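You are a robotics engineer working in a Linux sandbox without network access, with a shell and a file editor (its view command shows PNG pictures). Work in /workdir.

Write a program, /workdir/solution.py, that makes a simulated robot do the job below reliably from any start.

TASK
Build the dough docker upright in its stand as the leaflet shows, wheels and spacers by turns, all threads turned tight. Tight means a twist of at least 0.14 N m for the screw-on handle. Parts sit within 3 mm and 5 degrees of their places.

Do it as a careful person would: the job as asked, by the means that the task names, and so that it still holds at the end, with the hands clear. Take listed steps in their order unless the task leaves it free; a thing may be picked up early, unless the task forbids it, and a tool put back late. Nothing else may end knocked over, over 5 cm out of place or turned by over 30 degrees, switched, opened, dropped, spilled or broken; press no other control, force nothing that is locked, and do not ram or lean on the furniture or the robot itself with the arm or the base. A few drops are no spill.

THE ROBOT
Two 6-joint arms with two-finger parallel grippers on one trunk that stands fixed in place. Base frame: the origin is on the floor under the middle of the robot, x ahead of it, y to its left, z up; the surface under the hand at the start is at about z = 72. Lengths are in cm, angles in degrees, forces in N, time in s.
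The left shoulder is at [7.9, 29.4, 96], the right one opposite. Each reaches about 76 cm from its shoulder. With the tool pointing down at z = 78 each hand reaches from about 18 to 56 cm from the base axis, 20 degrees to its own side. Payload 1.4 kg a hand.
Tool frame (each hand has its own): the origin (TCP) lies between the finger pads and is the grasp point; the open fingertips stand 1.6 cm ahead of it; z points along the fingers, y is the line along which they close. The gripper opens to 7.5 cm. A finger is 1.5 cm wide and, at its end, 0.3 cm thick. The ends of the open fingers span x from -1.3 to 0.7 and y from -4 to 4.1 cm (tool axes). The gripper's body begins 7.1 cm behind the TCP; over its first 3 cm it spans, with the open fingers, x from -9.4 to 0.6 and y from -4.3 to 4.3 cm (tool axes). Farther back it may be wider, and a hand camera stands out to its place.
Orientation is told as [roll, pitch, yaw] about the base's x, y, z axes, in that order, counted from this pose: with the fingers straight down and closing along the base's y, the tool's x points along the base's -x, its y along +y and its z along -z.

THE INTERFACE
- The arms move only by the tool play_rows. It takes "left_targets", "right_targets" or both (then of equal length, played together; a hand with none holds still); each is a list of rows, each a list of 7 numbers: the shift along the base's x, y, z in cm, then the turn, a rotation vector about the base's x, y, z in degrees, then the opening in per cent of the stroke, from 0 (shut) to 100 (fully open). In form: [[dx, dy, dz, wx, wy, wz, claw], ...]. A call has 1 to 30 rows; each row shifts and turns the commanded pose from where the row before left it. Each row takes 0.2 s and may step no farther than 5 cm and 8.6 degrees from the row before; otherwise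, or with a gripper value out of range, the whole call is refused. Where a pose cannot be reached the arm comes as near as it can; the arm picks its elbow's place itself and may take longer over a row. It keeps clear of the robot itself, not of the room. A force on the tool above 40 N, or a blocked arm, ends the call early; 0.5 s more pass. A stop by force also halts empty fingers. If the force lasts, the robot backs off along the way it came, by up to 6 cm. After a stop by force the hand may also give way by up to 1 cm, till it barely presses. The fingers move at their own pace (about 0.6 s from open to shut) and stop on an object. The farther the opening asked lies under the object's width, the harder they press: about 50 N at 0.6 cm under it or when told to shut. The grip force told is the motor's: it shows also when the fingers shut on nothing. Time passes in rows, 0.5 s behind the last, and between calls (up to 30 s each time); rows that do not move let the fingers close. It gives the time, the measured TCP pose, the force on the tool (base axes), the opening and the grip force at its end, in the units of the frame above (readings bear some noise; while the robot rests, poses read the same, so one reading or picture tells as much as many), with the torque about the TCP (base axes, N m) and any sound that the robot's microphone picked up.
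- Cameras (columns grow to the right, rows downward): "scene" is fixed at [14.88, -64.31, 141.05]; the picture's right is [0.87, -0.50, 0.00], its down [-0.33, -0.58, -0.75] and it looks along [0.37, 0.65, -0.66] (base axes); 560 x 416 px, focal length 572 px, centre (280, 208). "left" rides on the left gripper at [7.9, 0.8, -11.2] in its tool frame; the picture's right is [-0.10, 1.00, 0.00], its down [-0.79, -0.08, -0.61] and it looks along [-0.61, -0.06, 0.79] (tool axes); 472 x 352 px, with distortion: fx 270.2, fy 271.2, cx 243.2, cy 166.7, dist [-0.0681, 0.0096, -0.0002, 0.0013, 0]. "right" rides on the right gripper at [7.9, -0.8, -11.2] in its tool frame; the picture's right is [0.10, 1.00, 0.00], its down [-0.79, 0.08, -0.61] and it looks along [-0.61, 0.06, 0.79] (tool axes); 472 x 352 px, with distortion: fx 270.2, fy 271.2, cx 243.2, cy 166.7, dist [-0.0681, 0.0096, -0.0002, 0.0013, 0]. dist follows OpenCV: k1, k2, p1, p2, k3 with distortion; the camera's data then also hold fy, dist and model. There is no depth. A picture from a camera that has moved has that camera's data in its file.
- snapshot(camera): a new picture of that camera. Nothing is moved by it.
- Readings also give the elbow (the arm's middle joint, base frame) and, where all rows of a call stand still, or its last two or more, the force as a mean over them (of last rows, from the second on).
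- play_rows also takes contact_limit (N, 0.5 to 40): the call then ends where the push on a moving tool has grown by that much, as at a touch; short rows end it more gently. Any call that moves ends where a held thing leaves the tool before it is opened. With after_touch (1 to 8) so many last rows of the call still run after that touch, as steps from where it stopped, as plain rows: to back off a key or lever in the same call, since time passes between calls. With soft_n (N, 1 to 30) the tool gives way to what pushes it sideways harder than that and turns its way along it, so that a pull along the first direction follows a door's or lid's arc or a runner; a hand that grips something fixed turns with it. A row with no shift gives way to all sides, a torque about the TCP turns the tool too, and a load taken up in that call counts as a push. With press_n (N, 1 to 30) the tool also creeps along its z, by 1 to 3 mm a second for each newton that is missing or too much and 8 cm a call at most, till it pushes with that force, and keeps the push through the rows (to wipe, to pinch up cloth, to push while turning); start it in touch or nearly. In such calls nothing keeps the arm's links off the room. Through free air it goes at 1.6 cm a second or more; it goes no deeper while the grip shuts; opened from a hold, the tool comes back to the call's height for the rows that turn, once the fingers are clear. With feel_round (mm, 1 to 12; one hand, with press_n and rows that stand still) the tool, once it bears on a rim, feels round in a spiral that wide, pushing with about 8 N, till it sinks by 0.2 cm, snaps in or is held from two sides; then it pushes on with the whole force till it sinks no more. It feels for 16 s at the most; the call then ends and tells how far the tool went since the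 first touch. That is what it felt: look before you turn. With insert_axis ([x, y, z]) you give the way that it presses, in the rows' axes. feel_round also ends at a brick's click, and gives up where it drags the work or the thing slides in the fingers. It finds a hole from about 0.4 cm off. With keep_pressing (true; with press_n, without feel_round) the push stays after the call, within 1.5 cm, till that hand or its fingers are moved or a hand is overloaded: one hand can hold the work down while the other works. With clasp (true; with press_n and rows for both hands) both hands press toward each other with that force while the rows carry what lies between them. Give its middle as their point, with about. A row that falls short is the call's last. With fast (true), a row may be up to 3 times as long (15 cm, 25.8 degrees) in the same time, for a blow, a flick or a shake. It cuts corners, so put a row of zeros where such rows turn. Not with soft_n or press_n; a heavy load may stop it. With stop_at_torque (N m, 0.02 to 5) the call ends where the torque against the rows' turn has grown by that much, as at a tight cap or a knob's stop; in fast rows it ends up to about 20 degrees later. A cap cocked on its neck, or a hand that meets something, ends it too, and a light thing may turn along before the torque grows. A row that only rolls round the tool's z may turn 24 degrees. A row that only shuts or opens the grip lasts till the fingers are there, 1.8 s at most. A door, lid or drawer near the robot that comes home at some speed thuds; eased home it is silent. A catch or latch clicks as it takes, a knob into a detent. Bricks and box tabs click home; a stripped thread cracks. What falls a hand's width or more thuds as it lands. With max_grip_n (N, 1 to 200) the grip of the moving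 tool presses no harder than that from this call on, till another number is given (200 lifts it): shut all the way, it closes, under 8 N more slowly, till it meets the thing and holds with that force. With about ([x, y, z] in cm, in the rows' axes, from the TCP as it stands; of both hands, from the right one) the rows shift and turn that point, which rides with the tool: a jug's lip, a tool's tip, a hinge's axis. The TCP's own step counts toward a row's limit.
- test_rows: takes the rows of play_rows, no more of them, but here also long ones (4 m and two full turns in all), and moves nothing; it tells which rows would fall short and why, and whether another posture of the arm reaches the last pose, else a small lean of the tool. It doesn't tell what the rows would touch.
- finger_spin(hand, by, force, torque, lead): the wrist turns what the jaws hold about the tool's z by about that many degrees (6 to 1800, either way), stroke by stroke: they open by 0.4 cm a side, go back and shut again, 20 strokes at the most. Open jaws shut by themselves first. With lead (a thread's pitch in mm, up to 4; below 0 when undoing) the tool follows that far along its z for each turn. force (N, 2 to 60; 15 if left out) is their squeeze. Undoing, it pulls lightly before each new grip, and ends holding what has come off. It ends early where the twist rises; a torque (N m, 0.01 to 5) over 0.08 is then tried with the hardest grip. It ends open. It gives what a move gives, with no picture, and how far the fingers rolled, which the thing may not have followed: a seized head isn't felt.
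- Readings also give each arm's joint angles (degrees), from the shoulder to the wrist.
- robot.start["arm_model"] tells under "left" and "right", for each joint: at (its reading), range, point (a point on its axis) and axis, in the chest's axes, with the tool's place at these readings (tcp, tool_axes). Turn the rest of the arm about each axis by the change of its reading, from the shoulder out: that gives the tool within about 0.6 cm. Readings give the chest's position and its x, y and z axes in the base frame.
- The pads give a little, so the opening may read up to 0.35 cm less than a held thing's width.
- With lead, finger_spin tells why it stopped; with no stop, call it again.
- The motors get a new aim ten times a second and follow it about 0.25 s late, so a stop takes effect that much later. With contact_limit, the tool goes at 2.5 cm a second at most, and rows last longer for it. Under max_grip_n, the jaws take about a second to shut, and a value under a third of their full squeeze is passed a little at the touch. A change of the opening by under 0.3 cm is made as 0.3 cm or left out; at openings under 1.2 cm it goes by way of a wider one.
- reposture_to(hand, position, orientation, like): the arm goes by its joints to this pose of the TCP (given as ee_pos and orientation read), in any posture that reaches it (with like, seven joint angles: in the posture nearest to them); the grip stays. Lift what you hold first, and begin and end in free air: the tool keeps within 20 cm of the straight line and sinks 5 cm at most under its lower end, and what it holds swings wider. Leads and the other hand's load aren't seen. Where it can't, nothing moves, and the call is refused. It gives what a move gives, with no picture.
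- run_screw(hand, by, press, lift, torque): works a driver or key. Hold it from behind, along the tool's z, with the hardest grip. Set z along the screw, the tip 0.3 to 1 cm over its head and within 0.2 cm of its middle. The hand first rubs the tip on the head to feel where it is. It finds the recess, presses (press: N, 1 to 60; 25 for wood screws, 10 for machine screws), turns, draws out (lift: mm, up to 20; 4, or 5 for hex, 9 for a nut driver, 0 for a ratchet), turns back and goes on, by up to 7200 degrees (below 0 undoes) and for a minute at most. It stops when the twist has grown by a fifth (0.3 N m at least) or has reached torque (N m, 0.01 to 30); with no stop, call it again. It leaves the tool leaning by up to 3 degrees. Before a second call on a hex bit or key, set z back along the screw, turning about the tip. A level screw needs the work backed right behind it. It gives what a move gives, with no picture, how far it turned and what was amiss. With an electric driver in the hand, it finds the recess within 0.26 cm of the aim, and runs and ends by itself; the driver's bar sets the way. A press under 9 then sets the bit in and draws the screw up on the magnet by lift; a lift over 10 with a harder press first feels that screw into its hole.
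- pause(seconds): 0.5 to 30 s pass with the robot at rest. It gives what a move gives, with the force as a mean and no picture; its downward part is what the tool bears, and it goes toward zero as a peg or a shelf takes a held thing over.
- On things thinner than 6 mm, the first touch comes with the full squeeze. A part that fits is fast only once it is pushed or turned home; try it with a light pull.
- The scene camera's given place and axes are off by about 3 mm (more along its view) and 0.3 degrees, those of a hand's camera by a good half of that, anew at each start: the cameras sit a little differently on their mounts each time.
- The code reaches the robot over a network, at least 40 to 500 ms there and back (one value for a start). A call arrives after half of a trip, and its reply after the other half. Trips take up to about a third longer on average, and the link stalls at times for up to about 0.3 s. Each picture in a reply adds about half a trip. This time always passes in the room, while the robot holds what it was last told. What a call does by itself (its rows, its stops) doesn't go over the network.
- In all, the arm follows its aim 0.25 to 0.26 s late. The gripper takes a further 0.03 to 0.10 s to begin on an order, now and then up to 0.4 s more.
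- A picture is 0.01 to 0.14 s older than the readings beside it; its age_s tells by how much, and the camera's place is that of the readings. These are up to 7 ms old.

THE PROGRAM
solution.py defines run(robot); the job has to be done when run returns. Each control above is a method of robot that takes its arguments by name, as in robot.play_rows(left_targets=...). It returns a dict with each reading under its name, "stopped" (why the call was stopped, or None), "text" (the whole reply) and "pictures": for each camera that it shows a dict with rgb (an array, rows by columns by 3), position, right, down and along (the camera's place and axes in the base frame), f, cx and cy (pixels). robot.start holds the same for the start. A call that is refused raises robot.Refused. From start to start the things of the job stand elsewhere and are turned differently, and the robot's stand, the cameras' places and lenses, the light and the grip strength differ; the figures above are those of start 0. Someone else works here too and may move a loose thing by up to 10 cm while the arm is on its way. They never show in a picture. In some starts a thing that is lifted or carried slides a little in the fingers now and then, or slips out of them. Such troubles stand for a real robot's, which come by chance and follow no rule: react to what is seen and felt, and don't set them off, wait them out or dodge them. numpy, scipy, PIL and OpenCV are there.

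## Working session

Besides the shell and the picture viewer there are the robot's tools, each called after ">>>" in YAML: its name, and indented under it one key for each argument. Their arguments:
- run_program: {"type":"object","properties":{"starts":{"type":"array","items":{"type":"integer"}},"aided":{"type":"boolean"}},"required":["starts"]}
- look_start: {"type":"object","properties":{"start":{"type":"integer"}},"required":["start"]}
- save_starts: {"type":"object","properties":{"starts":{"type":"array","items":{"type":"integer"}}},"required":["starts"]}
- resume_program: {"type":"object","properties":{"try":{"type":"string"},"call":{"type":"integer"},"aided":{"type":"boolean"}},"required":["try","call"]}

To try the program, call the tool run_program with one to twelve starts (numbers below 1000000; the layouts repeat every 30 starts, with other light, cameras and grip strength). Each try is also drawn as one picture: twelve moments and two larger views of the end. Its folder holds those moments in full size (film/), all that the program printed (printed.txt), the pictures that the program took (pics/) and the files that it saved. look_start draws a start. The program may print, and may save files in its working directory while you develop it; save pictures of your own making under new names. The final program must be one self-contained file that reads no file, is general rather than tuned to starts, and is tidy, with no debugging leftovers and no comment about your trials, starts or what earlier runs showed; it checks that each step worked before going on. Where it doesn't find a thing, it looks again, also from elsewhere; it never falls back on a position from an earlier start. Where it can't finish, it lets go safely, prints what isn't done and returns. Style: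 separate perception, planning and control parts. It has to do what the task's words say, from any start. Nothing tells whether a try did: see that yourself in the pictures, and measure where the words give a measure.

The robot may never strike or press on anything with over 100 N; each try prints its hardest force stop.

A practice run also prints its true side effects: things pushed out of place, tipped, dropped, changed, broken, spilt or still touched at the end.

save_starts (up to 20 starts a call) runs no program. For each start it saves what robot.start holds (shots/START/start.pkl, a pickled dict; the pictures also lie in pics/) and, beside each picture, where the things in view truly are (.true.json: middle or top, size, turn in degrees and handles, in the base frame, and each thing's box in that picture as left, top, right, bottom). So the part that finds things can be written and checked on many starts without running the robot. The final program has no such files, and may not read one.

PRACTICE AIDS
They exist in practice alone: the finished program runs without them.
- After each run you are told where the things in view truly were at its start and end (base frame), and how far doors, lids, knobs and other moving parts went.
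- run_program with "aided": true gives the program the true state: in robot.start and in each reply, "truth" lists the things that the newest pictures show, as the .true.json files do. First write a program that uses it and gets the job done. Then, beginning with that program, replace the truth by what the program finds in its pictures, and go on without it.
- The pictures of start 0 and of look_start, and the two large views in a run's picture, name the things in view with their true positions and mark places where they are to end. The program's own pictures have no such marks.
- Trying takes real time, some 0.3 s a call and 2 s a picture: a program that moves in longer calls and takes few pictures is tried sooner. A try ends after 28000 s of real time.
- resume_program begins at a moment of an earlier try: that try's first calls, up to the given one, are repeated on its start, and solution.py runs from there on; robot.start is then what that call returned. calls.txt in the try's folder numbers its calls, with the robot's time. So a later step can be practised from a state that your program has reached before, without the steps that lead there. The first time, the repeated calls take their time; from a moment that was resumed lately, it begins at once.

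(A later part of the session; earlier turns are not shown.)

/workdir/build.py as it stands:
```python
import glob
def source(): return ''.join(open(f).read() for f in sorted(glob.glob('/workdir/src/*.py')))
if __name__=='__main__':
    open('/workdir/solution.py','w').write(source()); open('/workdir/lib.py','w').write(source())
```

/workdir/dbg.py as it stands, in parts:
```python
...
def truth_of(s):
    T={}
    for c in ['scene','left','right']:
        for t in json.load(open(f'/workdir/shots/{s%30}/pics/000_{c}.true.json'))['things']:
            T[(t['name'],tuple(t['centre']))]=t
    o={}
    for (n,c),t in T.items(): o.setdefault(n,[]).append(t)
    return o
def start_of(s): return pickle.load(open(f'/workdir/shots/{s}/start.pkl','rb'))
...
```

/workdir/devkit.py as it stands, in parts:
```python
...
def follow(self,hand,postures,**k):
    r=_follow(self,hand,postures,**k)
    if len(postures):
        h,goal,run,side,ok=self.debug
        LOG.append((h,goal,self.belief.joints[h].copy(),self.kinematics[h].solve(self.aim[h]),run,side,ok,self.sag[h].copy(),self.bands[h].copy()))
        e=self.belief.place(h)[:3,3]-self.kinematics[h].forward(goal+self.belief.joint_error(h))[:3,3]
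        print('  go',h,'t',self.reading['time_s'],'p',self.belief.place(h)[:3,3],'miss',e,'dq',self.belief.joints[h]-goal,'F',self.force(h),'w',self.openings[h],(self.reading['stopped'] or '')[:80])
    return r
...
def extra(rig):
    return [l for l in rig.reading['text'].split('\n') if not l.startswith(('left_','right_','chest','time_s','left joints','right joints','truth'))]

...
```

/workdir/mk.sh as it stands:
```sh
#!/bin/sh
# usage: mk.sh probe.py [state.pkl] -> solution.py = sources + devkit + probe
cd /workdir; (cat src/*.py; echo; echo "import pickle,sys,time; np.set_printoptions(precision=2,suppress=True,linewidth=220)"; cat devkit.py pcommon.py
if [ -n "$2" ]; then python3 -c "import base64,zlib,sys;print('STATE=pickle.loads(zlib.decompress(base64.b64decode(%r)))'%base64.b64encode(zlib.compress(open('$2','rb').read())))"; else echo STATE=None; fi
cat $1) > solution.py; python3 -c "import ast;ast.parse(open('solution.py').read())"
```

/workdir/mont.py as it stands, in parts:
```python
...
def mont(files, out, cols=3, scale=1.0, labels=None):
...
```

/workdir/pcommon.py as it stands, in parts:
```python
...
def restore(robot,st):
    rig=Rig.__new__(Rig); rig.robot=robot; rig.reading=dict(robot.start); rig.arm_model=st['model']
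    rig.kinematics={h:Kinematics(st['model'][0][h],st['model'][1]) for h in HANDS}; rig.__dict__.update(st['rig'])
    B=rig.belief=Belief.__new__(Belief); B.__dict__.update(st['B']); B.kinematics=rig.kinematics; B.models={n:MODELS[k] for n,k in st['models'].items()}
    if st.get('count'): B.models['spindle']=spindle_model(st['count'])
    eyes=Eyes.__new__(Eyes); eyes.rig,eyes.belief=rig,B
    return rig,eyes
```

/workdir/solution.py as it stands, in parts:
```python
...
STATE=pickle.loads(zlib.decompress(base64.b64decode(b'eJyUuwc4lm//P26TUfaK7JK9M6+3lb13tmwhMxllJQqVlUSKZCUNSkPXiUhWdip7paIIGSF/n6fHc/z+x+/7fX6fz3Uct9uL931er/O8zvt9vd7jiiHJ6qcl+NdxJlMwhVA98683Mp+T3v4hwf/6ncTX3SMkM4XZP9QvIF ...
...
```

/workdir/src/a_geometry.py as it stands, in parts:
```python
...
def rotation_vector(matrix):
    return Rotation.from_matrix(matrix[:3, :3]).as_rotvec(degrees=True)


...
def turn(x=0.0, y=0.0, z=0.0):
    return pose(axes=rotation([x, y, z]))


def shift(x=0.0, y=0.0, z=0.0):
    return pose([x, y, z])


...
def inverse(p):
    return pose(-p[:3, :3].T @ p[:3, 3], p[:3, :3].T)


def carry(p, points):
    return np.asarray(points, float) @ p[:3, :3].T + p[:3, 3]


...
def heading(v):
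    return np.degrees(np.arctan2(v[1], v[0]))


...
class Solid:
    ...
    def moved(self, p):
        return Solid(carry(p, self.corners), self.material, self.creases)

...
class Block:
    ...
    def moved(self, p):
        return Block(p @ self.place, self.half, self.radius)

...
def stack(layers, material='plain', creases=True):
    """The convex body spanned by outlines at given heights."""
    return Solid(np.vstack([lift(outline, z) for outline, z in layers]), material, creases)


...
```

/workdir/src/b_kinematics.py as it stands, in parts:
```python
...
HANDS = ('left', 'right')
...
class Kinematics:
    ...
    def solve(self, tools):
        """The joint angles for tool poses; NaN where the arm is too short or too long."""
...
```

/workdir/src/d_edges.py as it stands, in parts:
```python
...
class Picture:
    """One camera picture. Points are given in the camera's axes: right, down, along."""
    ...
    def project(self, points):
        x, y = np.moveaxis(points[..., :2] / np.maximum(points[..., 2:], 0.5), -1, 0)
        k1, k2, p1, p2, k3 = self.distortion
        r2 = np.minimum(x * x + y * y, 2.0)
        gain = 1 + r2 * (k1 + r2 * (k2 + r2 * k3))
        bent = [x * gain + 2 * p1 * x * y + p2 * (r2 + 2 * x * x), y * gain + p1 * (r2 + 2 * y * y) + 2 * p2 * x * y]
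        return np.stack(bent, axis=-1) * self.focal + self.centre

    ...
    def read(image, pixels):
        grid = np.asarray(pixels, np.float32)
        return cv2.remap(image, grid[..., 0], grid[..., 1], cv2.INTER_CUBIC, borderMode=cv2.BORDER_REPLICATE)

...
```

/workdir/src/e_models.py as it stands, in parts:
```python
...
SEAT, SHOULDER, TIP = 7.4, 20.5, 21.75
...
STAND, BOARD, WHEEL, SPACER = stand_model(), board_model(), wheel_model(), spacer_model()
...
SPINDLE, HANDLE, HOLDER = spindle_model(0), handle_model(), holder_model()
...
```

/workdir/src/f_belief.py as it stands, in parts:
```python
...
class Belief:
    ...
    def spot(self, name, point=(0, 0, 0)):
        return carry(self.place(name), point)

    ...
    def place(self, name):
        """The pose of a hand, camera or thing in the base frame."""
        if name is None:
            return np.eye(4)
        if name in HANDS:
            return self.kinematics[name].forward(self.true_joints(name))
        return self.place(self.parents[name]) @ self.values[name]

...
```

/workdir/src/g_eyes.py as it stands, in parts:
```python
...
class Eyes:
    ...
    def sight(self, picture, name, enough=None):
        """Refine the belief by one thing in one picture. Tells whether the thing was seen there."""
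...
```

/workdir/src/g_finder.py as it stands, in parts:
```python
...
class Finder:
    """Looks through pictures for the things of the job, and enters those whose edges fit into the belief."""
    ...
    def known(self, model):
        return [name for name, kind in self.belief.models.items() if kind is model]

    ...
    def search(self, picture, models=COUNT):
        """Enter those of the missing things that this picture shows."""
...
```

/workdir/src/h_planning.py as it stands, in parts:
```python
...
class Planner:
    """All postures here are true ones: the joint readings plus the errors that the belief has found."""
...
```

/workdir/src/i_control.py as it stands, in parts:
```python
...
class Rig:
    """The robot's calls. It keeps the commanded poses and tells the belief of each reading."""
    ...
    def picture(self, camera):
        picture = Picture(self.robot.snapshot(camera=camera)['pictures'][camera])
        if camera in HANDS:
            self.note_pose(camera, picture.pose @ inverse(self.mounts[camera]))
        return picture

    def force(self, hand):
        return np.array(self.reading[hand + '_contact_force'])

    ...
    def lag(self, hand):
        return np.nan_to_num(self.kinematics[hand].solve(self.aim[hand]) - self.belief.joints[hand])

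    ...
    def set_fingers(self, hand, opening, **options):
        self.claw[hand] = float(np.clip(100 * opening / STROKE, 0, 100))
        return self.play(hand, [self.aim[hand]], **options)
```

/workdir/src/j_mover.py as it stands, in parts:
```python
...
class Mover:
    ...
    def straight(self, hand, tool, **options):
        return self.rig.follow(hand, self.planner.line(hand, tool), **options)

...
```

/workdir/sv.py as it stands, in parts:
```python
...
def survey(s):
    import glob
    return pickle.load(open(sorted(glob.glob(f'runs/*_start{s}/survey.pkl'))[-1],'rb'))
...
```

View /workdir/start0/pics/000_scene.png

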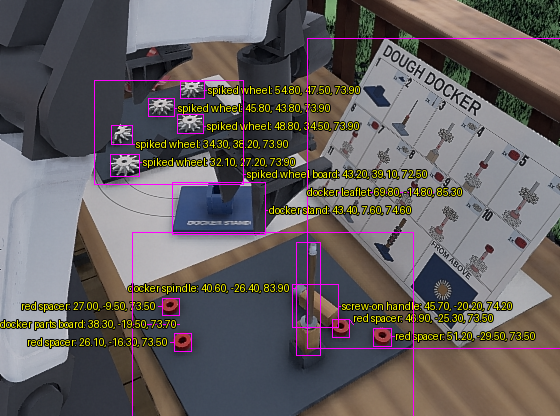

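```bash
cd /workdir && cat sv.py ft.py gt.py mont.py; ls runs; tail -30 runs/019_start0/printed.txt | cut -c1-330; tail -12 runs/019_start0/calls.txt | cut -c1-200
```

```text
exec(open('dbg.py').read())
import sys
def survey(s):
    import glob
    return pickle.load(open(sorted(glob.glob(f'runs/*_start{s}/survey.pkl'))[-1],'rb'))
if __name__=='__main__':
    for s in map(int,sys.argv[1:]):
        PICS,T,start=survey(s)
        ims=[np.asarray(p['data']['rgb'])[:,:,::-1].astype(np.uint8) for p in PICS]
        ims[-1]=cv2.resize(ims[-1],(472,352))
        ims+= [np.asarray(start['pictures'][c]['rgb'])[:,:,::-1].astype(np.uint8) for c in ('right','left')]
        mont(ims,f'v/sv{s}.png',3,1.0)
exec(open('sv.py').read().split("if __name__")[0])
KIND={m.kind:m for m in Finder.COUNT}
class Robot: pass
def note(self,picture,name,point,score,match):
    LOG.append((name,point,score,match))
Finder.note=note
NAMES={'stand':'docker stand','spindle':'docker spindle','wheel':'spiked wheel','spacer':'red spacer','handle':'screw-on handle','board':'board'}
def truths(T):
    o={}
    for t in T:
        for x in (t if isinstance(t,list) else t['things']): o[(x['name'],tuple(np.round(x['centre'],0)))]=x
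    return list(o.values())
for s in map(int,sys.argv[1:]):
    PICS,T,start=survey(s); T=truths(T); r=Robot(); r.start=start; rig=Rig(r); B=rig.belief; eyes=Eyes(rig); F=Finder(eyes); t0=time.time(); LOG=[]; pics=[]
    def load(p):
        for h in HANDS: B.moved(h,p['joints'][h]); rig.openings[h]=p['openings'][h]
        pic=Picture(p['data']); pic.camera=p['camera']+' camera'; return pic
    for k,i in enumerate((1,0,2,4,5,3)*2):
        p=PICS[i]; pic=load(p); eyes.sight(pic,p['camera']); bad=[]
        for n in list(B.models):
            if n!='holder':
                m=eyes.match(pic,n)
                if not eyes.sight(pic,n) and m.outline.share>.3: bad.append('%s %.2f/%.0f'%(n,m.support,m.surprise))
        F.search(pic,[STAND,BOARD,SPINDLE] if k<6 else F.COUNT)
        if bad and k>5: print('   unseen',i,bad)
    res=[]
    for n,m in B.models.items():
        if m is HOLDER: continue
        c=B.spot(n); x=min((x for x in T if x['name'].endswith(NAMES[m.kind])),key=lambda x:np.linalg.norm(x['centre'][:2]-c[:2]))
        e=x['centre']-c; e[2]*=m in(WHEEL,SPACER,HANDLE); tl=angle_between(UP,B.place(n)[:3,2]); tt=min(x['tilt'],abs(180-x['tilt'])) if m is not HANDLE else abs(90-x['tilt'])
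        res.append(np.linalg.norm(e))
        if res[-1]>2 or abs(e[2])>.3 or abs(tl-tt)>4: print('   off',n,e,'tilt %.0f/%.0f'%(tl,tt))
    print(s,'missing',{m.kind:F.missing(m) for m in F.COUNT if F.missing(m)},'err %.2f'%max(res),'acc',' '.join('%s%.0f'%(l[0][:3],l[2]*100) for l in LOG if l[3] and l[2]>=F.SURE[KIND[l[0].split()[0]]]),'| rej',' '.join('%s%.0f'%(l[0][:3],l[2]*100) for l in LOG if .5<l[2]<F.SURE[KIND[l[0].split()[0]]]),len(LOG),'%.0fs'%(time.time()-t0))
exec(open('dbg.py').read()); exec(open('devkit.py').read()); exec(open('pcommon.py').read())
class R: pass
def fake(s):
    r=R(); r.start=start_of(s); r.start['truth']=[t for v in truth_of(s).values() for t in v]; return r
for s in range(30):
    r=fake(s); rig,eyes=fresh(r); B=rig.belief
    try: seed(r,B)
    except KeyError as e: print(s,'missing',e); continue
    B.attach('holder',None); P=Planner(B,rig.openings); t=time.time()
    D=Delivery(np.array([B.place('stand')@shift(z=SOCKET_FLOOR)@turn(z=90*k) for k in range(4)]),0,(0,7))
    out=[]; f=lambda G:'%s%.1f'%(G[0].hand[0],G[0].cost) if G else '----'
    out.append(f(P.grasps('spindle',D))); B.put('spindle',shift(z=SOCKET_FLOOR),[.05]*6,'stand')
    for n,m in B.models.items():
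        if m in(WHEEL,SPACER):
            D=Delivery(np.array([B.place('spindle')@shift(z=TIP+m.height/2)@turn(z=a) for a in range(0,360,10)]),0,(2.5,-6))
            G=P.grasps(n,D); out.append(n[0]+':'+f(G)+('' if G else str(B.spot(n))+f(P.grasps(n))))
    print(s,*out,'%.1fs'%(time.time()-t))
import sys, cv2, numpy as np
def mont(files, out, cols=3, scale=1.0, labels=None):
    ims=[cv2.imread(f) if isinstance(f,str) else f for f in files]
    ims=[cv2.resize(i,None,fx=scale,fy=scale,interpolation=cv2.INTER_CUBIC) for i in ims]
    h=max(i.shape[0] for i in ims); w=max(i.shape[1] for i in ims)
    rows=(len(ims)+cols-1)//cols
    M=np.zeros((rows*h,cols*w,3),np.uint8)
    for k,i in enumerate(ims):
        r,c=divmod(k,cols); M[r*h:r*h+i.shape[0],c*w:c*w+i.shape[1]]=i
        if labels: cv2.putText(M,str(labels[k]),(c*w+4,r*h+16),cv2.FONT_HERSHEY_SIMPLEX,0.5,(0,255,255),1)
    cv2.imwrite(out,M)
if __name__=='__main__':
    mont(sys.argv[4:],sys.argv[1],int(sys.argv[2]),float(sys.argv[3]),[f.split('/')[-1] for f in sys.argv[4:]])
003_start4
004_start0
005_start3
006_start3
007_start3
008_start3
009_start25
009_start3
010_start0
011_start0
011_start5
012_start0
013_start0
014_start0
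014_start1
014_start10
014_start11
014_start2
014_start3
014_start4
014_start5
014_start6
014_start7
014_start8
014_start9
015_start0
016_start0
017_start0
018_start0
019_start0
2 t 632.8 [-0.08 -0.06  0.09] F [-2.4 -4.3  2. ] [-0.01, 0.25, 0.06] 2.34 49.8 []  stand [43.4, 7.6, 74.6] y-30 t0 pindle [43.3, 7.7, 84.1] y-31 t1 handle [43.2, 7.9, 98.1] y-2 t1
3 t 644.7 [-0.13  0.01  0.07] F [-1.6 -3.5  0.3] [0.1, 0.05, 0.07] 2.34 49.9 []  stand [43.4, 7.6, 74.6] y-30 t0 pindle [43.3, 7.7, 84.1] y-31 t1 handle [43.2, 7.9, 98.1] y-91 t1
SAVED stroke3 t 650.9
4 t 655.8 [-0.3   0.11 -0.28] F [-1.3 -3.6  0.4] [0.1, 0.16, 0.05] 2.34 50.1 [] 
5 t 666.5 [-0.24  0.1  -0.12] F [-0.4 -2.9  0.4] [0.07, 0.04, 0.07] 2.34 49.0 [] 
6 t 677.7 [-0.24  0.09 -0.25] F [-2.5 -3.4  0.8] [0.06, 0.19, 0.09] 2.34 50.4 []  stand [43.4, 7.6, 74.6] y-30 t0 pindle [43.2, 7.8, 84.1] y-30 t2 handle [43.0, 8.1, 98.0] y0 t2
7 t 689.7 [-0.2   0.07 -0.12] F [-1.9 -2.5 -0.8] [0.09, 0.0, 0.1] 2.34 49.9 [] 
SAVED stroke7 t 696.0
8 t 700.9 [-0.3   0.12 -0.31] F [-3.7 -5.4  1.1] [0.05, 0.19, 0.04] 2.34 48.7 [] 
9 t 712.2 [-0.2   0.04 -0.34] F [-1.9 -2.8  0.6] [0.06, 0.22, 0.1] 2.34 49.8 []  stand [43.4, 7.6, 74.6] y-30 t0 pindle [43.3, 7.8, 84.1] y-30 t1 handle [43.0, 8.0, 97.9] y89 t1
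10 t 724.9 [-0.19  0.06 -0.17] F [-2.3 -4.4  1.1] [0.07, 0.17, 0.05] 2.34 50.3 [] 
11 t 736.4 [-0.24  0.02 -0.27] F [-0.8 -2.5  0.6] [0.01, 0.04, 0.05] 2.34 49.8 [] 
SAVED stroke11 t 742.2
12 t 747.8 [-0.3   0.05 -0.31] F [-2.2 -5.4  1.2] [0.08, 0.23, 0.06] 2.34 50.4 []  stand [43.4, 7.6, 74.6] y-30 t0 pindle [43.3, 7.8, 84.1] y-30 t1 handle [43.0, 8.1, 97.8] y180 t1
13 t 758.5 [-0.27  0.13 -0.3 ] F [-2.3 -4.7  1.2] [0.14, 0.1, 0.08] 2.34 50.0 [] 
14 t 770.6 [-0.25  0.13 -0.38] F [-3.1 -3.8  0.5] [0.07, 0.1, 0.07] 2.34 50.1 [] 
15 t 782.5 [-0.32  0.07 -0.41] F [-2.7 -6.2  1.9] [0.04, 0.09, 0.05] 2.34 50.0 []  stand [43.4, 7.6, 74.6] y-30 t0 pindle [43.2, 7.8, 84.1] y-30 t2 handle [43.0, 8.1, 97.7] y-90 t2
SAVED stroke15 t 788.6
16 t 793.0 [-0.37  0.13 -0.44] F [-1.6 -2.9  0.8] [0.09, 0.15, 0.07] 2.34 50.1 [] 
17 t 803.9 [-0.28  0.05 -0.52] F [-2.1 -3.7  0.4] [0.02, 0.23, 0.09] 2.34 50.2 [] 
18 t 815.6 [-0.34  0.13 -0.77] F [-3.3 -4.3 -0.3] [0.14, 0.21, 0.05] 2.34 49.1 []  stand [43.4, 7.6, 74.6] y-30 t0 pindle [43.3, 7.8, 84.1] y-30 t2 handle [43.1, 8.2, 97.6] y-1 t2
19 t 827.6 [-0.19  0.03 -0.45] F [-2.2 -3.1  1.4] [0.04, 0.22, 0.03] 2.34 49.3 [] 
SAVED stroke19 t 833.9
20 t 838.8 [-0.28  0.07 -0.6 ] F [-3.5 -6.7  2.5] [0.13, 0.32, 0.1] 2.34 49.2 [] 
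21 t 849.7 [-0.36  0.06 -0.63] F [-3.2 -5.5  2.2] [0.05, 0.3, 0.1] 2.34 50.1 []  stand [43.4, 7.6, 74.6] y-30 t0 pindle [43.3, 7.8, 84.1] y-30 t1 handle [43.1, 8.1, 97.5] y89 t2
22 t 860.7 [-0.35  0.08 -0.84] F [-2.1 -5.1  1.2] [0.07, 0.24, 0.04] 2.34 50.0 [] 
23 t 872.8 [-0.24  0.18 -0.61] F [-1.8 -4.7  1.6] [0.09, 0.3, 0.23] 2.34 49.8 [] 
SAVED stroke23 t 878.8
24 t 879.9 [-0.34 -0.04 -0.6 ] F [-2.3 -1.9  2.3] [-0.03, 0.06, -0.01] 2.34 50.0 ['stopped in row 3 (right hand): the torque grew by the amount asked; the commanded pose is now the measured one']  stand [43.3, 7.2, 74.6] y-33 t0 pindle [43.2, 7.3, 84.1] y-33 t0 handle [43.2, 7.4, 97.5] y-95 t0
SAVED stop t 879.9
569 854.9 s play_rows
570 856.2 s play_rows
571 860.7 s play_rows
572 861.7 s play_rows
573 865.4 s play_rows
574 866.7 s play_rows
575 872.8 s play_rows
576 873.8 s play_rows
577 877.5 s play_rows
578 878.8 s play_rows
579 879.9 s play_rows
580 880.1 s snapshot
```

```bash
cd /workdir && cat > p9.py <<'EOF'
def run(robot):
    rig,eyes=restore(robot,STATE); B=rig.belief; P=Planner(B,rig.openings); M=Mover(rig,P); at=B.spot; h=STATE['more']['h']; K=rig.kinematics[h]
    def truth():
        rig.picture('scene'); t=rig.last_truth
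        return ' '.join('%s %s y%s t%s'%(x['name'][-6:],x['centre'],x['yaw'],x['tilt']) for x in (t if isinstance(t,list) else t['things']) if x['name'][-6:] in('handle','pindle',' stand'))
    Rig.follow=_follow
    S,T,z=(STATE['more'][k] for k in 'STz')
    print(truth(), rig.reading[h+'_wrist_torque']); print([x for x in rig.last_truth if 'handle' in x['name']] if isinstance(rig.last_truth,list) else rig.last_truth.keys())
    for a in range(2,31,2):
        ok=rig.follow(h,K.solve([shift(z=z)@S@turn(z=-a)@inverse(S)@T]),free=False); r=rig.reading
        D=inverse(S)@B.place(h)@inverse(T)@S
        print(a,'%.1f'%rotation_vector(D)[2],carry(D,[0,0,TIP+2.8])-[0,0,TIP+2.8],'F',rig.force(h),r[h+'_wrist_torque'],'lag',rig.lag(h),extra(rig),truth())
    rig.set_fingers(h,6); print(truth()); M.straight(h,B.place(h)@shift(z=-8)); print(truth())
EOF
./mk.sh p9.py runs/019_start0/state_stroke23.pkl
```

```text
(no output)
```

>>> resume_program:
  try: "019_start0"
  call: 578
  aided: true

```text
start 0: the program ran to its end; ended at 900 s after 35 calls; force stops 0; side effects: none; picture: runs/020_start0/film.png
truly, at the start (base frame, cm): docker stand middle [43.4, 7.6, 74.6], turned -30.0 degrees; docker spindle middle [40.6, -26.4, 83.9], turned -88.0 degrees; spiked wheel middle [32.1, 27.2, 73.9], turned -109.0 degrees; red spacer middle [51.2, -29.5, 73.5], turned -88.0 degrees; spiked wheel middle [34.3, 38.2, 73.9], turned -27.0 degrees; red spacer middle [27.0, -9.5, 73.5], turned 71.0 degrees; spiked wheel middle [54.8, 47.5, 73.9], turned -63.0 degrees; red spacer middle [26.1, -16.3, 73.5], turned -21.0 degrees; spiked wheel middle [45.8, 43.8, 73.9], turned -158.0 degrees; red spacer middle [46.9, -25.3, 73.5], turned -43.0 degrees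; spiked wheel middle [48.8, 34.5, 73.9], turned 156.0 degrees; screw-on handle middle [45.7, -20.2, 74.2], turned 102.0 degrees; docker parts board middle [38.3, -19.5, 73.7], turned -88.0 degrees; spiked wheel board middle [43.2, 39.1, 72.5], turned -91.0 degrees; docker leaflet middle [69.8, -14.8, 85.3], turned -90.0 degrees
truly, at the end (base frame, cm): docker stand middle [41.9, 7.2, 74.6], turned -48.0 degrees; docker spindle middle [41.9, 7.2, 84.1], turned -49.0 degrees; spiked wheel middle [41.8, 7.2, 92.6], turned 154.0 degrees; red spacer middle [41.9, 7.2, 82.9], turned -59.0 degrees; spiked wheel middle [41.8, 7.2, 89.8], turned -85.0 degrees; red spacer middle [41.8, 7.2, 85.7], turned 91.0 degrees; spiked wheel middle [41.9, 7.2, 84.3], turned -129.0 degrees; red spacer middle [41.8, 7.2, 88.4], turned 5.0 degrees; spiked wheel middle [41.9, 7.2, 81.5], turned 130.0 degrees; red spacer middle [41.8, 7.2, 91.2], turned -102.0 degrees; spiked wheel middle [41.8, 7.2, 87.0], turned 104.0 degrees; screw-on handle middle [41.9, 7.2, 97.5], turned -110.0 degrees; spiked wheel board middle [43.2, 39.1, 72.5], turned -91.0 degrees; docker parts board middle [38.3, -19.5, 73.7], turned -88.0 degrees; docker leaflet middle [69.8, -14.8, 85.3], turned -90.0 degrees; red towel middle [44.9, 65.2, 74.2], its own corners [[40.6, 54.7, 74.6], [53.8, 58.7, 72.3], [45.9, 61.4, 78.0], [35.0, 76.0, 72.3]], 19% lying open
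stand [43.4, 7.2, 74.6] y-33.0 t0 pindle [43.3, 7.2, 84.1] y-36.0 t0 handle [43.2, 7.2, 97.5] y-98.0 t0
12 -9.9 [-0.21 -0.19 -0.49] F [ 5.9 -0.4 -1.7] [0.0, 0.06, 1.01] lag [ 0.64 -0.69  0.58 -1.6   2.97  1.06] []  stand [43.3, 7.1, 74.6] y-34.0 t0 pindle [43.2, 7.1, 84.1] y-37.0 t0 handle [43.2, 7.1, 97.5] y-99.0 t0
14 -11.8 [-0.25 -0.28 -0.5 ] F [ 6.1 -1.1 -0.8] [-0.15, 0.13, 1.04] lag [ 0.74 -0.66  0.25 -1.06  3.16  0.43] []  stand [43.2, 7.0, 74.6] y-35.0 t0 pindle [43.1, 7.0, 84.1] y-38.0 t0 handle [43.1, 7.1, 97.5] y-100.0 t0
16 -13.3 [-0.33 -0.27 -0.51] F [ 5.3 -2.5 -1.6] [-0.04, 0.08, 0.92] lag [ 0.82 -0.65  0.47 -1.52  3.75  0.81] []  stand [43.0, 7.0, 74.6] y-37.0 t0 pindle [43.0, 7.0, 84.1] y-40.0 t0 handle [43.0, 7.1, 97.5] y-102.0 t0
18 -15.1 [-0.42 -0.37 -0.51] F [ 4.  -2.6 -1.7] [-0.09, -0.02, 0.92] lag [ 0.89 -0.33  0.19 -1.5   4.01  1.05] []  stand [42.9, 6.9, 74.6] y-38.0 t0 pindle [42.9, 7.0, 84.1] y-41.0 t0 handle [42.8, 7.1, 97.5] y-103.0 t0
20 -17.1 [-0.56 -0.42 -0.49] F [ 2.8 -3.2 -1.7] [-0.12, 0.01, 0.88] lag [ 0.76  0.01 -0.12 -1.49  3.88  1.17] []  stand [42.7, 6.9, 74.6] y-40.0 t0 pindle [42.7, 7.0, 84.1] y-43.0 t0 handle [42.7, 7.1, 97.5] y-105.0 t0
22 -18.3 [-0.7  -0.36 -0.63] F [ 3.  -6.4  1. ] [-0.36, -0.04, 1.14] lag [ 0.9   1.14 -0.13 -0.15  4.81  1.  ] []  stand [42.6, 6.9, 74.6] y-41.0 t0 pindle [42.6, 7.0, 84.1] y-44.0 t1 handle [42.6, 7.2, 97.5] y-106.0 t1
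24 -20.0 [-0.86 -0.37 -0.52] F [ 2.8 -3.1 -1.6] [0.17, 0.0, 0.95] lag [ 0.8  -0.24 -0.03 -0.1   5.02 -0.33] []  stand [42.3, 7.0, 74.6] y-43.0 t0 pindle [42.3, 7.1, 84.1] y-45.0 t1 handle [42.4, 7.3, 97.5] y-107.0 t1
26 -21.6 [-1.04 -0.28 -0.63] F [-0.3 -5.9  4.2] [-0.33, 0.19, 1.04] lag [ 0.72  1.26 -0.18 -0.36  5.33 -0.01] []  stand [42.2, 7.0, 74.6] y-45.0 t0 pindle [42.2, 7.2, 84.1] y-47.0 t1 handle [42.2, 7.5, 97.5] y-109.0 t1
28 -23.5 [-1.2  -0.27 -0.51] F [ 2.7 -2.2 -1. ] [0.02, 0.05, 0.96] lag [ 0.54 -0.01 -0.26  0.03  5.25  0.08] []  stand [42.0, 7.1, 74.6] y-47.0 t0 pindle [42.0, 7.3, 84.1] y-49.0 t1 handle [42.1, 7.6, 97.5] y-111.0 t1
30 -25.0 [-1.4  -0.12 -0.62] F [-2.  -7.1  3.8] [-0.3, 0.21, 0.99] lag [ 0.41  1.36 -0.23 -0.61  5.62  0.13] []  stand [41.9, 7.2, 74.6] y-48.0 t0 pindle [41.9, 7.5, 84.1] y-50.0 t2 handle [42.0, 7.8, 97.5] y-112.0 t2
 stand [41.9, 7.2, 74.6] y-48.0 t0 pindle [41.9, 7.2, 84.1] y-49.0 t0 handle [41.9, 7.2, 97.5] y-110.0 t0
 stand [41.9, 7.2, 74.6] y-48.0 t0 pindle [41.9, 7.2, 84.1] y-49.0 t0 handle [41.9, 7.2, 97.5] y-110.0 t0
```

```bash
cd /workdir && head -12 runs/020_start0/printed.txt | cut -c1-420; ls runs/020_start0
```

```text
 stand [43.4, 7.6, 74.6] y-30.0 t0 pindle [43.4, 7.6, 84.1] y-30.0 t0 handle [43.4, 7.6, 97.5] y-90.0 t0 [0.02, 0.04, -0.01]
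[{'name': 'screw-on handle', 'centre': [43.4, 7.6, 97.5], 'size': [2.4, 2.4, 7.4], 'yaw': -90.0, 'tilt': 0, 'foot_top_z': [93.8, 101.2]}]
2 -1.4 [-0.25  0.11 -0.47] F [ 5.1  3.4 -2.9] [0.07, -0.01, 0.25] lag [-0.11 -0.83  0.25 -0.42  0.76 -0.11] []  stand [43.4, 7.6, 74.6] y-30.0 t0 pindle [43.4, 7.6, 84.1] y-32.0 t0 handle [43.3, 7.5, 97.5] y-91.0 t0
4 -3.1 [-0.21  0.13 -0.49] F [ 4.4  2.8 -2.6] [0.17, 0.04, 0.23] lag [-0.01 -0.95  0.61 -0.79  1.17 -0.04] []  stand [43.4, 7.6, 74.6] y-30.0 t0 pindle [43.4, 7.6, 84.1] y-32.0 t0 handle [43.3, 7.5, 97.5] y-93.0 t0
6 -4.8 [-0.3   0.09 -0.48] F [ 7.2  3.8 -3.4] [0.13, 0.08, 0.74] lag [-0.02 -0.84  0.62 -1.23  1.46  0.41] []  stand [43.4, 7.6, 74.6] y-30.0 t0 pindle [43.3, 7.5, 84.1] y-33.0 t0 handle [43.3, 7.5, 97.5] y-95.0 t0
8 -6.8 [-0.24 -0.02 -0.47] F [ 7.5  2.1 -2.1] [-0.01, 0.13, 0.87] lag [ 0.14 -0.63  0.44 -1.39  1.61  0.92] []  stand [43.4, 7.4, 74.6] y-31.0 t0 pindle [43.3, 7.3, 84.1] y-34.0 t0 handle [43.2, 7.3, 97.5] y-96.0 t0
10 -8.1 [-0.21 -0.09 -0.46] F [ 7.2  1.4 -3.5] [-0.04, -0.03, 1.01] lag [ 0.51 -0.86  0.68 -1.23  2.64  0.48] []  stand [43.4, 7.2, 74.6] y-33.0 t0 pindle [43.3, 7.2, 84.1] y-36.0 t0 handle [43.2, 7.2, 97.5] y-98.0 t0
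12 -9.9 [-0.21 -0.19 -0.49] F [ 5.9 -0.4 -1.7] [0.0, 0.06, 1.01] lag [ 0.64 -0.69  0.58 -1.6   2.97  1.06] []  stand [43.3, 7.1, 74.6] y-34.0 t0 pindle [43.2, 7.1, 84.1] y-37.0 t0 handle [43.2, 7.1, 97.5] y-99.0 t0
14 -11.8 [-0.25 -0.28 -0.5 ] F [ 6.1 -1.1 -0.8] [-0.15, 0.13, 1.04] lag [ 0.74 -0.66  0.25 -1.06  3.16  0.43] []  stand [43.2, 7.0, 74.6] y-35.0 t0 pindle [43.1, 7.0, 84.1] y-38.0 t0 handle [43.1, 7.1, 97.5] y-100.0 t0
16 -13.3 [-0.33 -0.27 -0.51] F [ 5.3 -2.5 -1.6] [-0.04, 0.08, 0.92] lag [ 0.82 -0.65  0.47 -1.52  3.75  0.81] []  stand [43.0, 7.0, 74.6] y-37.0 t0 pindle [43.0, 7.0, 84.1] y-40.0 t0 handle [43.0, 7.1, 97.5] y-102.0 t0
18 -15.1 [-0.42 -0.37 -0.51] F [ 4.  -2.6 -1.7] [-0.09, -0.02, 0.92] lag [ 0.89 -0.33  0.19 -1.5   4.01  1.05] []  stand [42.9, 6.9, 74.6] y-38.0 t0 pindle [42.9, 7.0, 84.1] y-41.0 t0 handle [42.8, 7.1, 97.5] y-103.0 t0
20 -17.1 [-0.56 -0.42 -0.49] F [ 2.8 -3.2 -1.7] [-0.12, 0.01, 0.88] lag [ 0.76  0.01 -0.12 -1.49  3.88  1.17] []  stand [42.7, 6.9, 74.6] y-40.0 t0 pindle [42.7, 7.0, 84.1] y-43.0 t0 handle [42.7, 7.1, 97.5] y-105.0 t0
calls.txt
film
film.png
pics
printed.txt
solution.py
```

```bash
cd /workdir && cat dbg.py tools.py lf.py | head -70; cat > t1.py <<'EOF'
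exec(open('dbg.py').read())
for s in range(30):
    T=truth_of(s); st=start_of(s)
    g=lambda n:(T[n][0]['centre'][:2],int(T[n][0]['yaw'])) if n in T else None
    L=T.get('docker leaflet',[None])[0]
    print(s,'leaf',L and (L['centre'],int(L['yaw']),L['tilt'],L['size']),'pb',g('docker parts board'),'st',g('docker stand'),'sp',g('docker spindle'),'R',np.round(st['right_ee_pos']))
EOF
python3 t1.py
```

```text
import build; exec(compile(build.source(),'lib','exec'))
import pickle, json, time
from mont import mont
np.set_printoptions(precision=2,suppress=True,linewidth=200)
def overlay(pic,outs,scale=3,crop=True,size=None,pad=12,gamma=1.0):
    im=cv2.resize((255*(pic.rgb[:,:,::-1]/255)**gamma).astype(np.uint8),None,fx=scale,fy=scale,interpolation=cv2.INTER_CUBIC)
    P=[o.pixels for o in outs if len(o.pixels)]
    for px in P:
        for u in px: cv2.circle(im,tuple(np.round(((u+.5)*scale-.5)*16).astype(int)),12,(0,255,0),-1,cv2.LINE_AA,4)
    if crop and P:
        a=np.vstack(P); c=(a.min(0)+a.max(0))/2; s=(a.max(0)-a.min(0)).max()/2+pad
        im=cv2.getRectSubPix(im,(int(2*s*scale),)*2,tuple(float(v) for v in c*scale))
    if size: im=cv2.resize(im,(size,int(size*im.shape[0]/im.shape[1])),interpolation=cv2.INTER_AREA)
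    return im
def truth_of(s):
    T={}
    for c in ['scene','left','right']:
        for t in json.load(open(f'/workdir/shots/{s%30}/pics/000_{c}.true.json'))['things']:
            T[(t['name'],tuple(t['centre']))]=t
    o={}
    for (n,c),t in T.items(): o.setdefault(n,[]).append(t)
    return o
def start_of(s): return pickle.load(open(f'/workdir/shots/{s}/start.pkl','rb'))
def read_pose(r,h): return pose(r[h+'_ee_pos'],Rotation.from_euler('xyz',r[h+'_orientation'],degrees=True).as_matrix()@FINGERS_DOWN)
import json, pickle, numpy as np, cv2
from scipy.spatial.transform import Rotation as Rot
from scipy.optimize import least_squares
def camR(p): 
    R=np.array([p['right'],p['down'],p['along']],float).T
    u,_,v=np.linalg.svd(R); return u@v
def proj(p,X,R=None,t=None):
    R=camR(p) if R is None else R; t=np.array(p['position']) if t is None else t
    c=(np.atleast_2d(X)-t)@R
    x,y=c[:,0]/c[:,2],c[:,1]/c[:,2]
    if 'dist' in p:
        k1,k2,p1,p2,k3=p['dist']; r2=x*x+y*y; g=1+k1*r2+k2*r2*r2+k3*r2**3
        x,y=x*g+2*p1*x*y+p2*(r2+2*x*x), y*g+p1*(r2+2*y*y)+2*p2*x*y
    return np.stack([p['f']*x+p['cx'],p.get('fy',p['f'])*y+p['cy']],1)
def corners(t):
    s=np.array(t['size'])/2
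    C=np.array([[a,b,c] for a in(-1,1) for b in(-1,1) for c in(-1,1)])*s
    return C@Rot.from_euler('z',t['yaw'],degrees=True).as_matrix().T+t['centre']
exec(open('sv.py').read().split("if __name__")[0])
out=[]
for s in range(30):
    T=truth_of(s)
    if 'docker leaflet' not in T: out.append('%d:?'%s); continue
    L=T['docker leaflet'][0]; F=inverse(pose(L['centre'],rotation([0,0,L['yaw']+90])))
    d=[]
    for n,r in(('spiked wheel',2.7),('red spacer',1.2),('screw-on handle',3),('docker stand',0),('docker spindle',0)):
        for t in T.get(n,[]):
            p=carry(F,t['centre'])
            if abs(p[1])<27: d.append((round(-9.65-p[0],1),n.split()[-1][:3]))
    out.append('%d:%s'%(s,min(d) if d else None))
print(*out)
ims=[]
for s in range(1,12):
    P=survey(s)[0]; ims.append(np.asarray(P[0 if s%2 else 5]['data']['rgb'])[:290,:,::-1].astype(np.uint8))
ims.append(np.asarray(start_of(27)['pictures']['right']['rgb'])[:290,:,::-1].astype(np.uint8))
mont(ims,'v/a.png',4,.8,list(range(1,12))+[27])
0 leaf ([69.8, -14.8, 85.3], -90, 0, [42.0, 19.3, 26.5]) pb ([38.3, -19.5], -88) st ([43.4, 7.6], -30) sp ([40.6, -26.4], -88) R [ 36. -16.  94.]
1 leaf ([78.8, -18.5, 85.3], -92, 0, [42.0, 19.3, 26.5]) pb ([44.4, -23.7], -87) st ([41.4, 3.4], -78) sp ([46.7, -30.6], -87) R [ 35. -18.  94.]
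2 leaf ([71.6, -8.5, 85.3], -90, 0, [42.0, 19.3, 26.5]) pb ([35.3, -18.3], -92) st ([34.7, 8.7], -116) sp ([37.1, -25.3], -92) R [ 36. -16.  94.]
3 leaf ([64.6, -20.7, 85.3], -92, 0, [42.0, 19.3, 26.5]) pb ([32.6, -26.7], -89) st ([37.9, -0.2], 177) sp ([34.7, -33.6], -89) R [ 35. -19.  94.]
4 leaf None pb ([40.5, -39.0], -90) st ([40.6, -12.1], -125) sp ([42.5, -46.0], -90) R [ 23. -61.  94.]
5 leaf ([66.0, -18.1, 85.3], -90, 0, [42.0, 19.3, 26.5]) pb ([34.0, -25.1], -87) st ([36.7, 4.4], -124) sp ([36.3, -32.0], -87) R [ 29. -17. 102.]
6 leaf ([65.2, -29.2, 85.3], -98, 0, [42.0, 19.3, 26.5]) pb ([33.7, -41.2], -84) st ([32.4, -11.3], -62) sp ([36.4, -48.0], -84) R [ 29. -35.  98.]
7 leaf ([70.9, -12.6, 85.3], -86, 0, [42.0, 19.3, 26.5]) pb ([32.6, -30.2], -88) st ([38.3, 0.2], 38) sp ([34.8, -37.2], -88) R [ 29. -17. 101.]
8 leaf ([67.2, -13.0, 85.3], -86, 0, [42.0, 19.3, 26.5]) pb ([33.5, -27.9], -92) st ([37.0, 1.9], -95) sp ([35.3, -35.0], -92) R [ 29. -16.  99.]
9 leaf ([63.9, -8.5, 85.3], -87, 0, [42.0, 19.3, 26.5]) pb ([35.5, -24.0], -90) st ([38.7, 5.0], 49) sp ([37.5, -31.0], -90) R [ 35. -18.  94.]
10 leaf ([68.8, -22.3, 85.3], -85, 0, [42.0, 19.3, 26.5]) pb ([35.5, -34.0], -90) st ([37.3, -6.0], -170) sp ([37.5, -41.0], -90) R [ 31. -24. 101.]
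11 leaf ([63.8, -5.6, 85.3], -96, 0, [42.0, 19.3, 26.5]) pb ([32.9, -18.4], -92) st ([30.1, 9.6], -119) sp ([34.7, -25.5], -92) R [ 31. -11.  94.]
12 leaf ([66.0, -13.5, 85.3], -86, 0, [42.0, 19.3, 26.5]) pb ([35.6, -27.5], -88) st ([37.9, 7.2], 176) sp ([37.9, -34.5], -88) R [ 29. -17. 101.]
13 leaf ([67.5, -10.1, 85.3], -92, 0, [42.0, 19.3, 26.5]) pb ([34.3, -31.6], -88) st ([34.8, -3.4], -5) sp ([36.5, -38.6], -88) R [ 39. -22.  94.]
14 leaf ([67.0, -19.9, 85.3], -96, 0, [42.0, 19.3, 26.5]) pb ([34.9, -28.5], -90) st ([35.7, -5.8], -177) sp ([36.9, -35.5], -90) R [ 34. -20.  94.]
15 leaf ([70.2, -25.8, 85.3], -84, 0, [42.0, 19.3, 26.5]) pb ([33.2, -32.5], -87) st ([34.1, -5.2], -81) sp ([35.6, -39.4], -87) R [ 35. -26.  94.]
16 leaf ([68.6, -28.8, 85.3], -94, 0, [42.0, 19.3, 26.5]) pb ([34.0, -32.5], -84) st ([33.6, -5.3], -139) sp ([36.7, -39.3], -84) R [ 29. -26.  99.]
17 leaf ([65.0, -18.8, 85.3], -83, 0, [42.0, 19.3, 26.5]) pb ([34.5, -23.9], -90) st ([31.3, 0.4], 96) sp ([36.6, -30.9], -90) R [ 31. -14. 101.]
18 leaf ([71.0, -19.0, 85.3], -92, 0, [42.0, 19.3, 26.5]) pb ([34.3, -31.8], -88) st ([32.5, -6.2], 101) sp ([36.5, -38.8], -88) R [ 35. -25.  94.]
19 leaf None pb ([38.5, -23.2], -87) st ([42.9, 4.3], 43) sp ([40.8, -30.1], -87) R [ 29. -16.  98.]
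20 leaf ([73.8, -33.1, 85.3], -96, 0, [42.0, 19.3, 26.5]) pb ([42.3, -32.6], -91) st ([47.9, -5.4], 105) sp ([44.2, -39.6], -91) R [ 35. -24.  94.]
21 leaf ([71.9, -1.6, 85.3], -87, 0, [42.0, 19.3, 26.5]) pb ([34.3, -18.6], -93) st ([35.1, 12.2], 173) sp ([36.0, -25.7], -93) R [32. -9. 94.]
22 leaf ([67.4, -14.7, 85.3], -97, 0, [42.0, 19.3, 26.5]) pb ([35.3, -25.3], -93) st ([37.0, 4.0], 148) sp ([36.9, -32.4], -93) R [ 29. -16. 101.]
23 leaf ([69.8, -11.9, 85.3], -94, 0, [42.0, 19.3, 26.5]) pb ([34.3, -24.0], -95) st ([37.2, 4.2], 148) sp ([35.6, -31.2], -95) R [ 29. -16.  99.]
24 leaf None pb ([39.3, -34.7], -96) st ([37.9, -6.7], -70) sp ([40.6, -41.9], -96) R [ 29. -26. 102.]
25 leaf None pb ([40.9, -26.0], -89) st ([42.8, 6.0], 5) sp ([43.0, -33.0], -89) R [ 34. -20.  98.]
26 leaf ([70.0, -13.6, 85.3], -91, 0, [42.0, 19.3, 26.5]) pb ([39.2, -27.7], -91) st ([39.6, -0.7], 52) sp ([41.1, -34.7], -91) R [ 29. -17.  99.]
27 leaf ([67.3, -30.1, 85.3], -103, 0, [42.0, 19.3, 26.5]) pb ([35.0, -36.3], -87) st ([36.0, -7.6], -67) sp ([37.4, -43.2], -87) R [ 31. -25.  94.]
28 leaf ([67.6, -10.3, 85.3], -84, 0, [42.0, 19.3, 26.5]) pb ([34.3, -26.7], -87) st ([35.1, 2.3], -89) sp ([36.7, -33.6], -87) R [ 34. -20.  94.]
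29 leaf None pb ([43.4, -30.5], -94) st ([48.1, 2.3], -130) sp ([44.9, -37.7], -94) R [ 24. -49. 101.]
```

```bash
cd /workdir && cat > t2.py <<'EOF'
exec(open('sv.py').read().split("if __name__")[0])
class Robot: pass
ims=[]
for s in (0,1,2,3,5,7,8,9):
    PICS,T,start=survey(s); r=Robot(); r.start=start; rig=Rig(r); B=rig.belief; eyes=Eyes(rig); F=Finder(eyes)
    def load(p):
        for h in HANDS: B.moved(h,p['joints'][h]); rig.openings[h]=p['openings'][h]
        pic=Picture(p['data']); pic.camera=p['camera']+' camera'; return pic
    R=[p for p in PICS if p['camera']=='right']
    for k,p in enumerate([R[1],R[0],R[2],R[1],R[0]]):
        pic=load(p); eyes.sight(pic,'right')
        for n in list(B.models):
            if n!='holder': eyes.sight(pic,n)
        F.search(pic,[STAND] if k<1 else [STAND,BOARD,SPINDLE])
    b=[n for n in F.known(BOARD) if B.spot(n)[1]<0]
    if not b: print(s,'no board'); continue
    P=B.place(b[0]); P=P@turn(z=180) if P[0,0]<0 else P
    x,y=np.meshgrid(np.arange(18,-18,-.1),np.arange(16,-16,-.1),indexing='ij')
    uv=np.float32(pic.project(carry(inverse(B.place('right camera'))@P,np.stack([x,y,1+0*x],-1))))
    im=cv2.remap(pic.rgb,uv[...,0],uv[...,1],cv2.INTER_CUBIC); ims.append(np.uint8(255*np.clip(im[...,::-1]/255,0,1)**.6))
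    print(s,carry(inverse(P),B.spot('spindle')) if 'spindle' in B.models else None,heading(P[:3,0]))
mont(ims,'v/a.png',4,1)
EOF
python3 t2.py
```

```text
0 [ 1.98 -6.91  1.06] -0.8126084454279209
1 [ 1.97 -7.01  1.05] 1.6554352679450897
2 [ 2.19 -7.02  1.03] -3.4275235687176875
3 [ 2.08 -7.08  1.01] 1.199829740760613
5 [ 2.12 -7.05  1.02] 3.1397773890188745
7 [ 2.09 -7.07  1.02] 2.4589017575058976
8 [ 2.19 -7.02  0.96] -1.4660806983457983
9 no board
```

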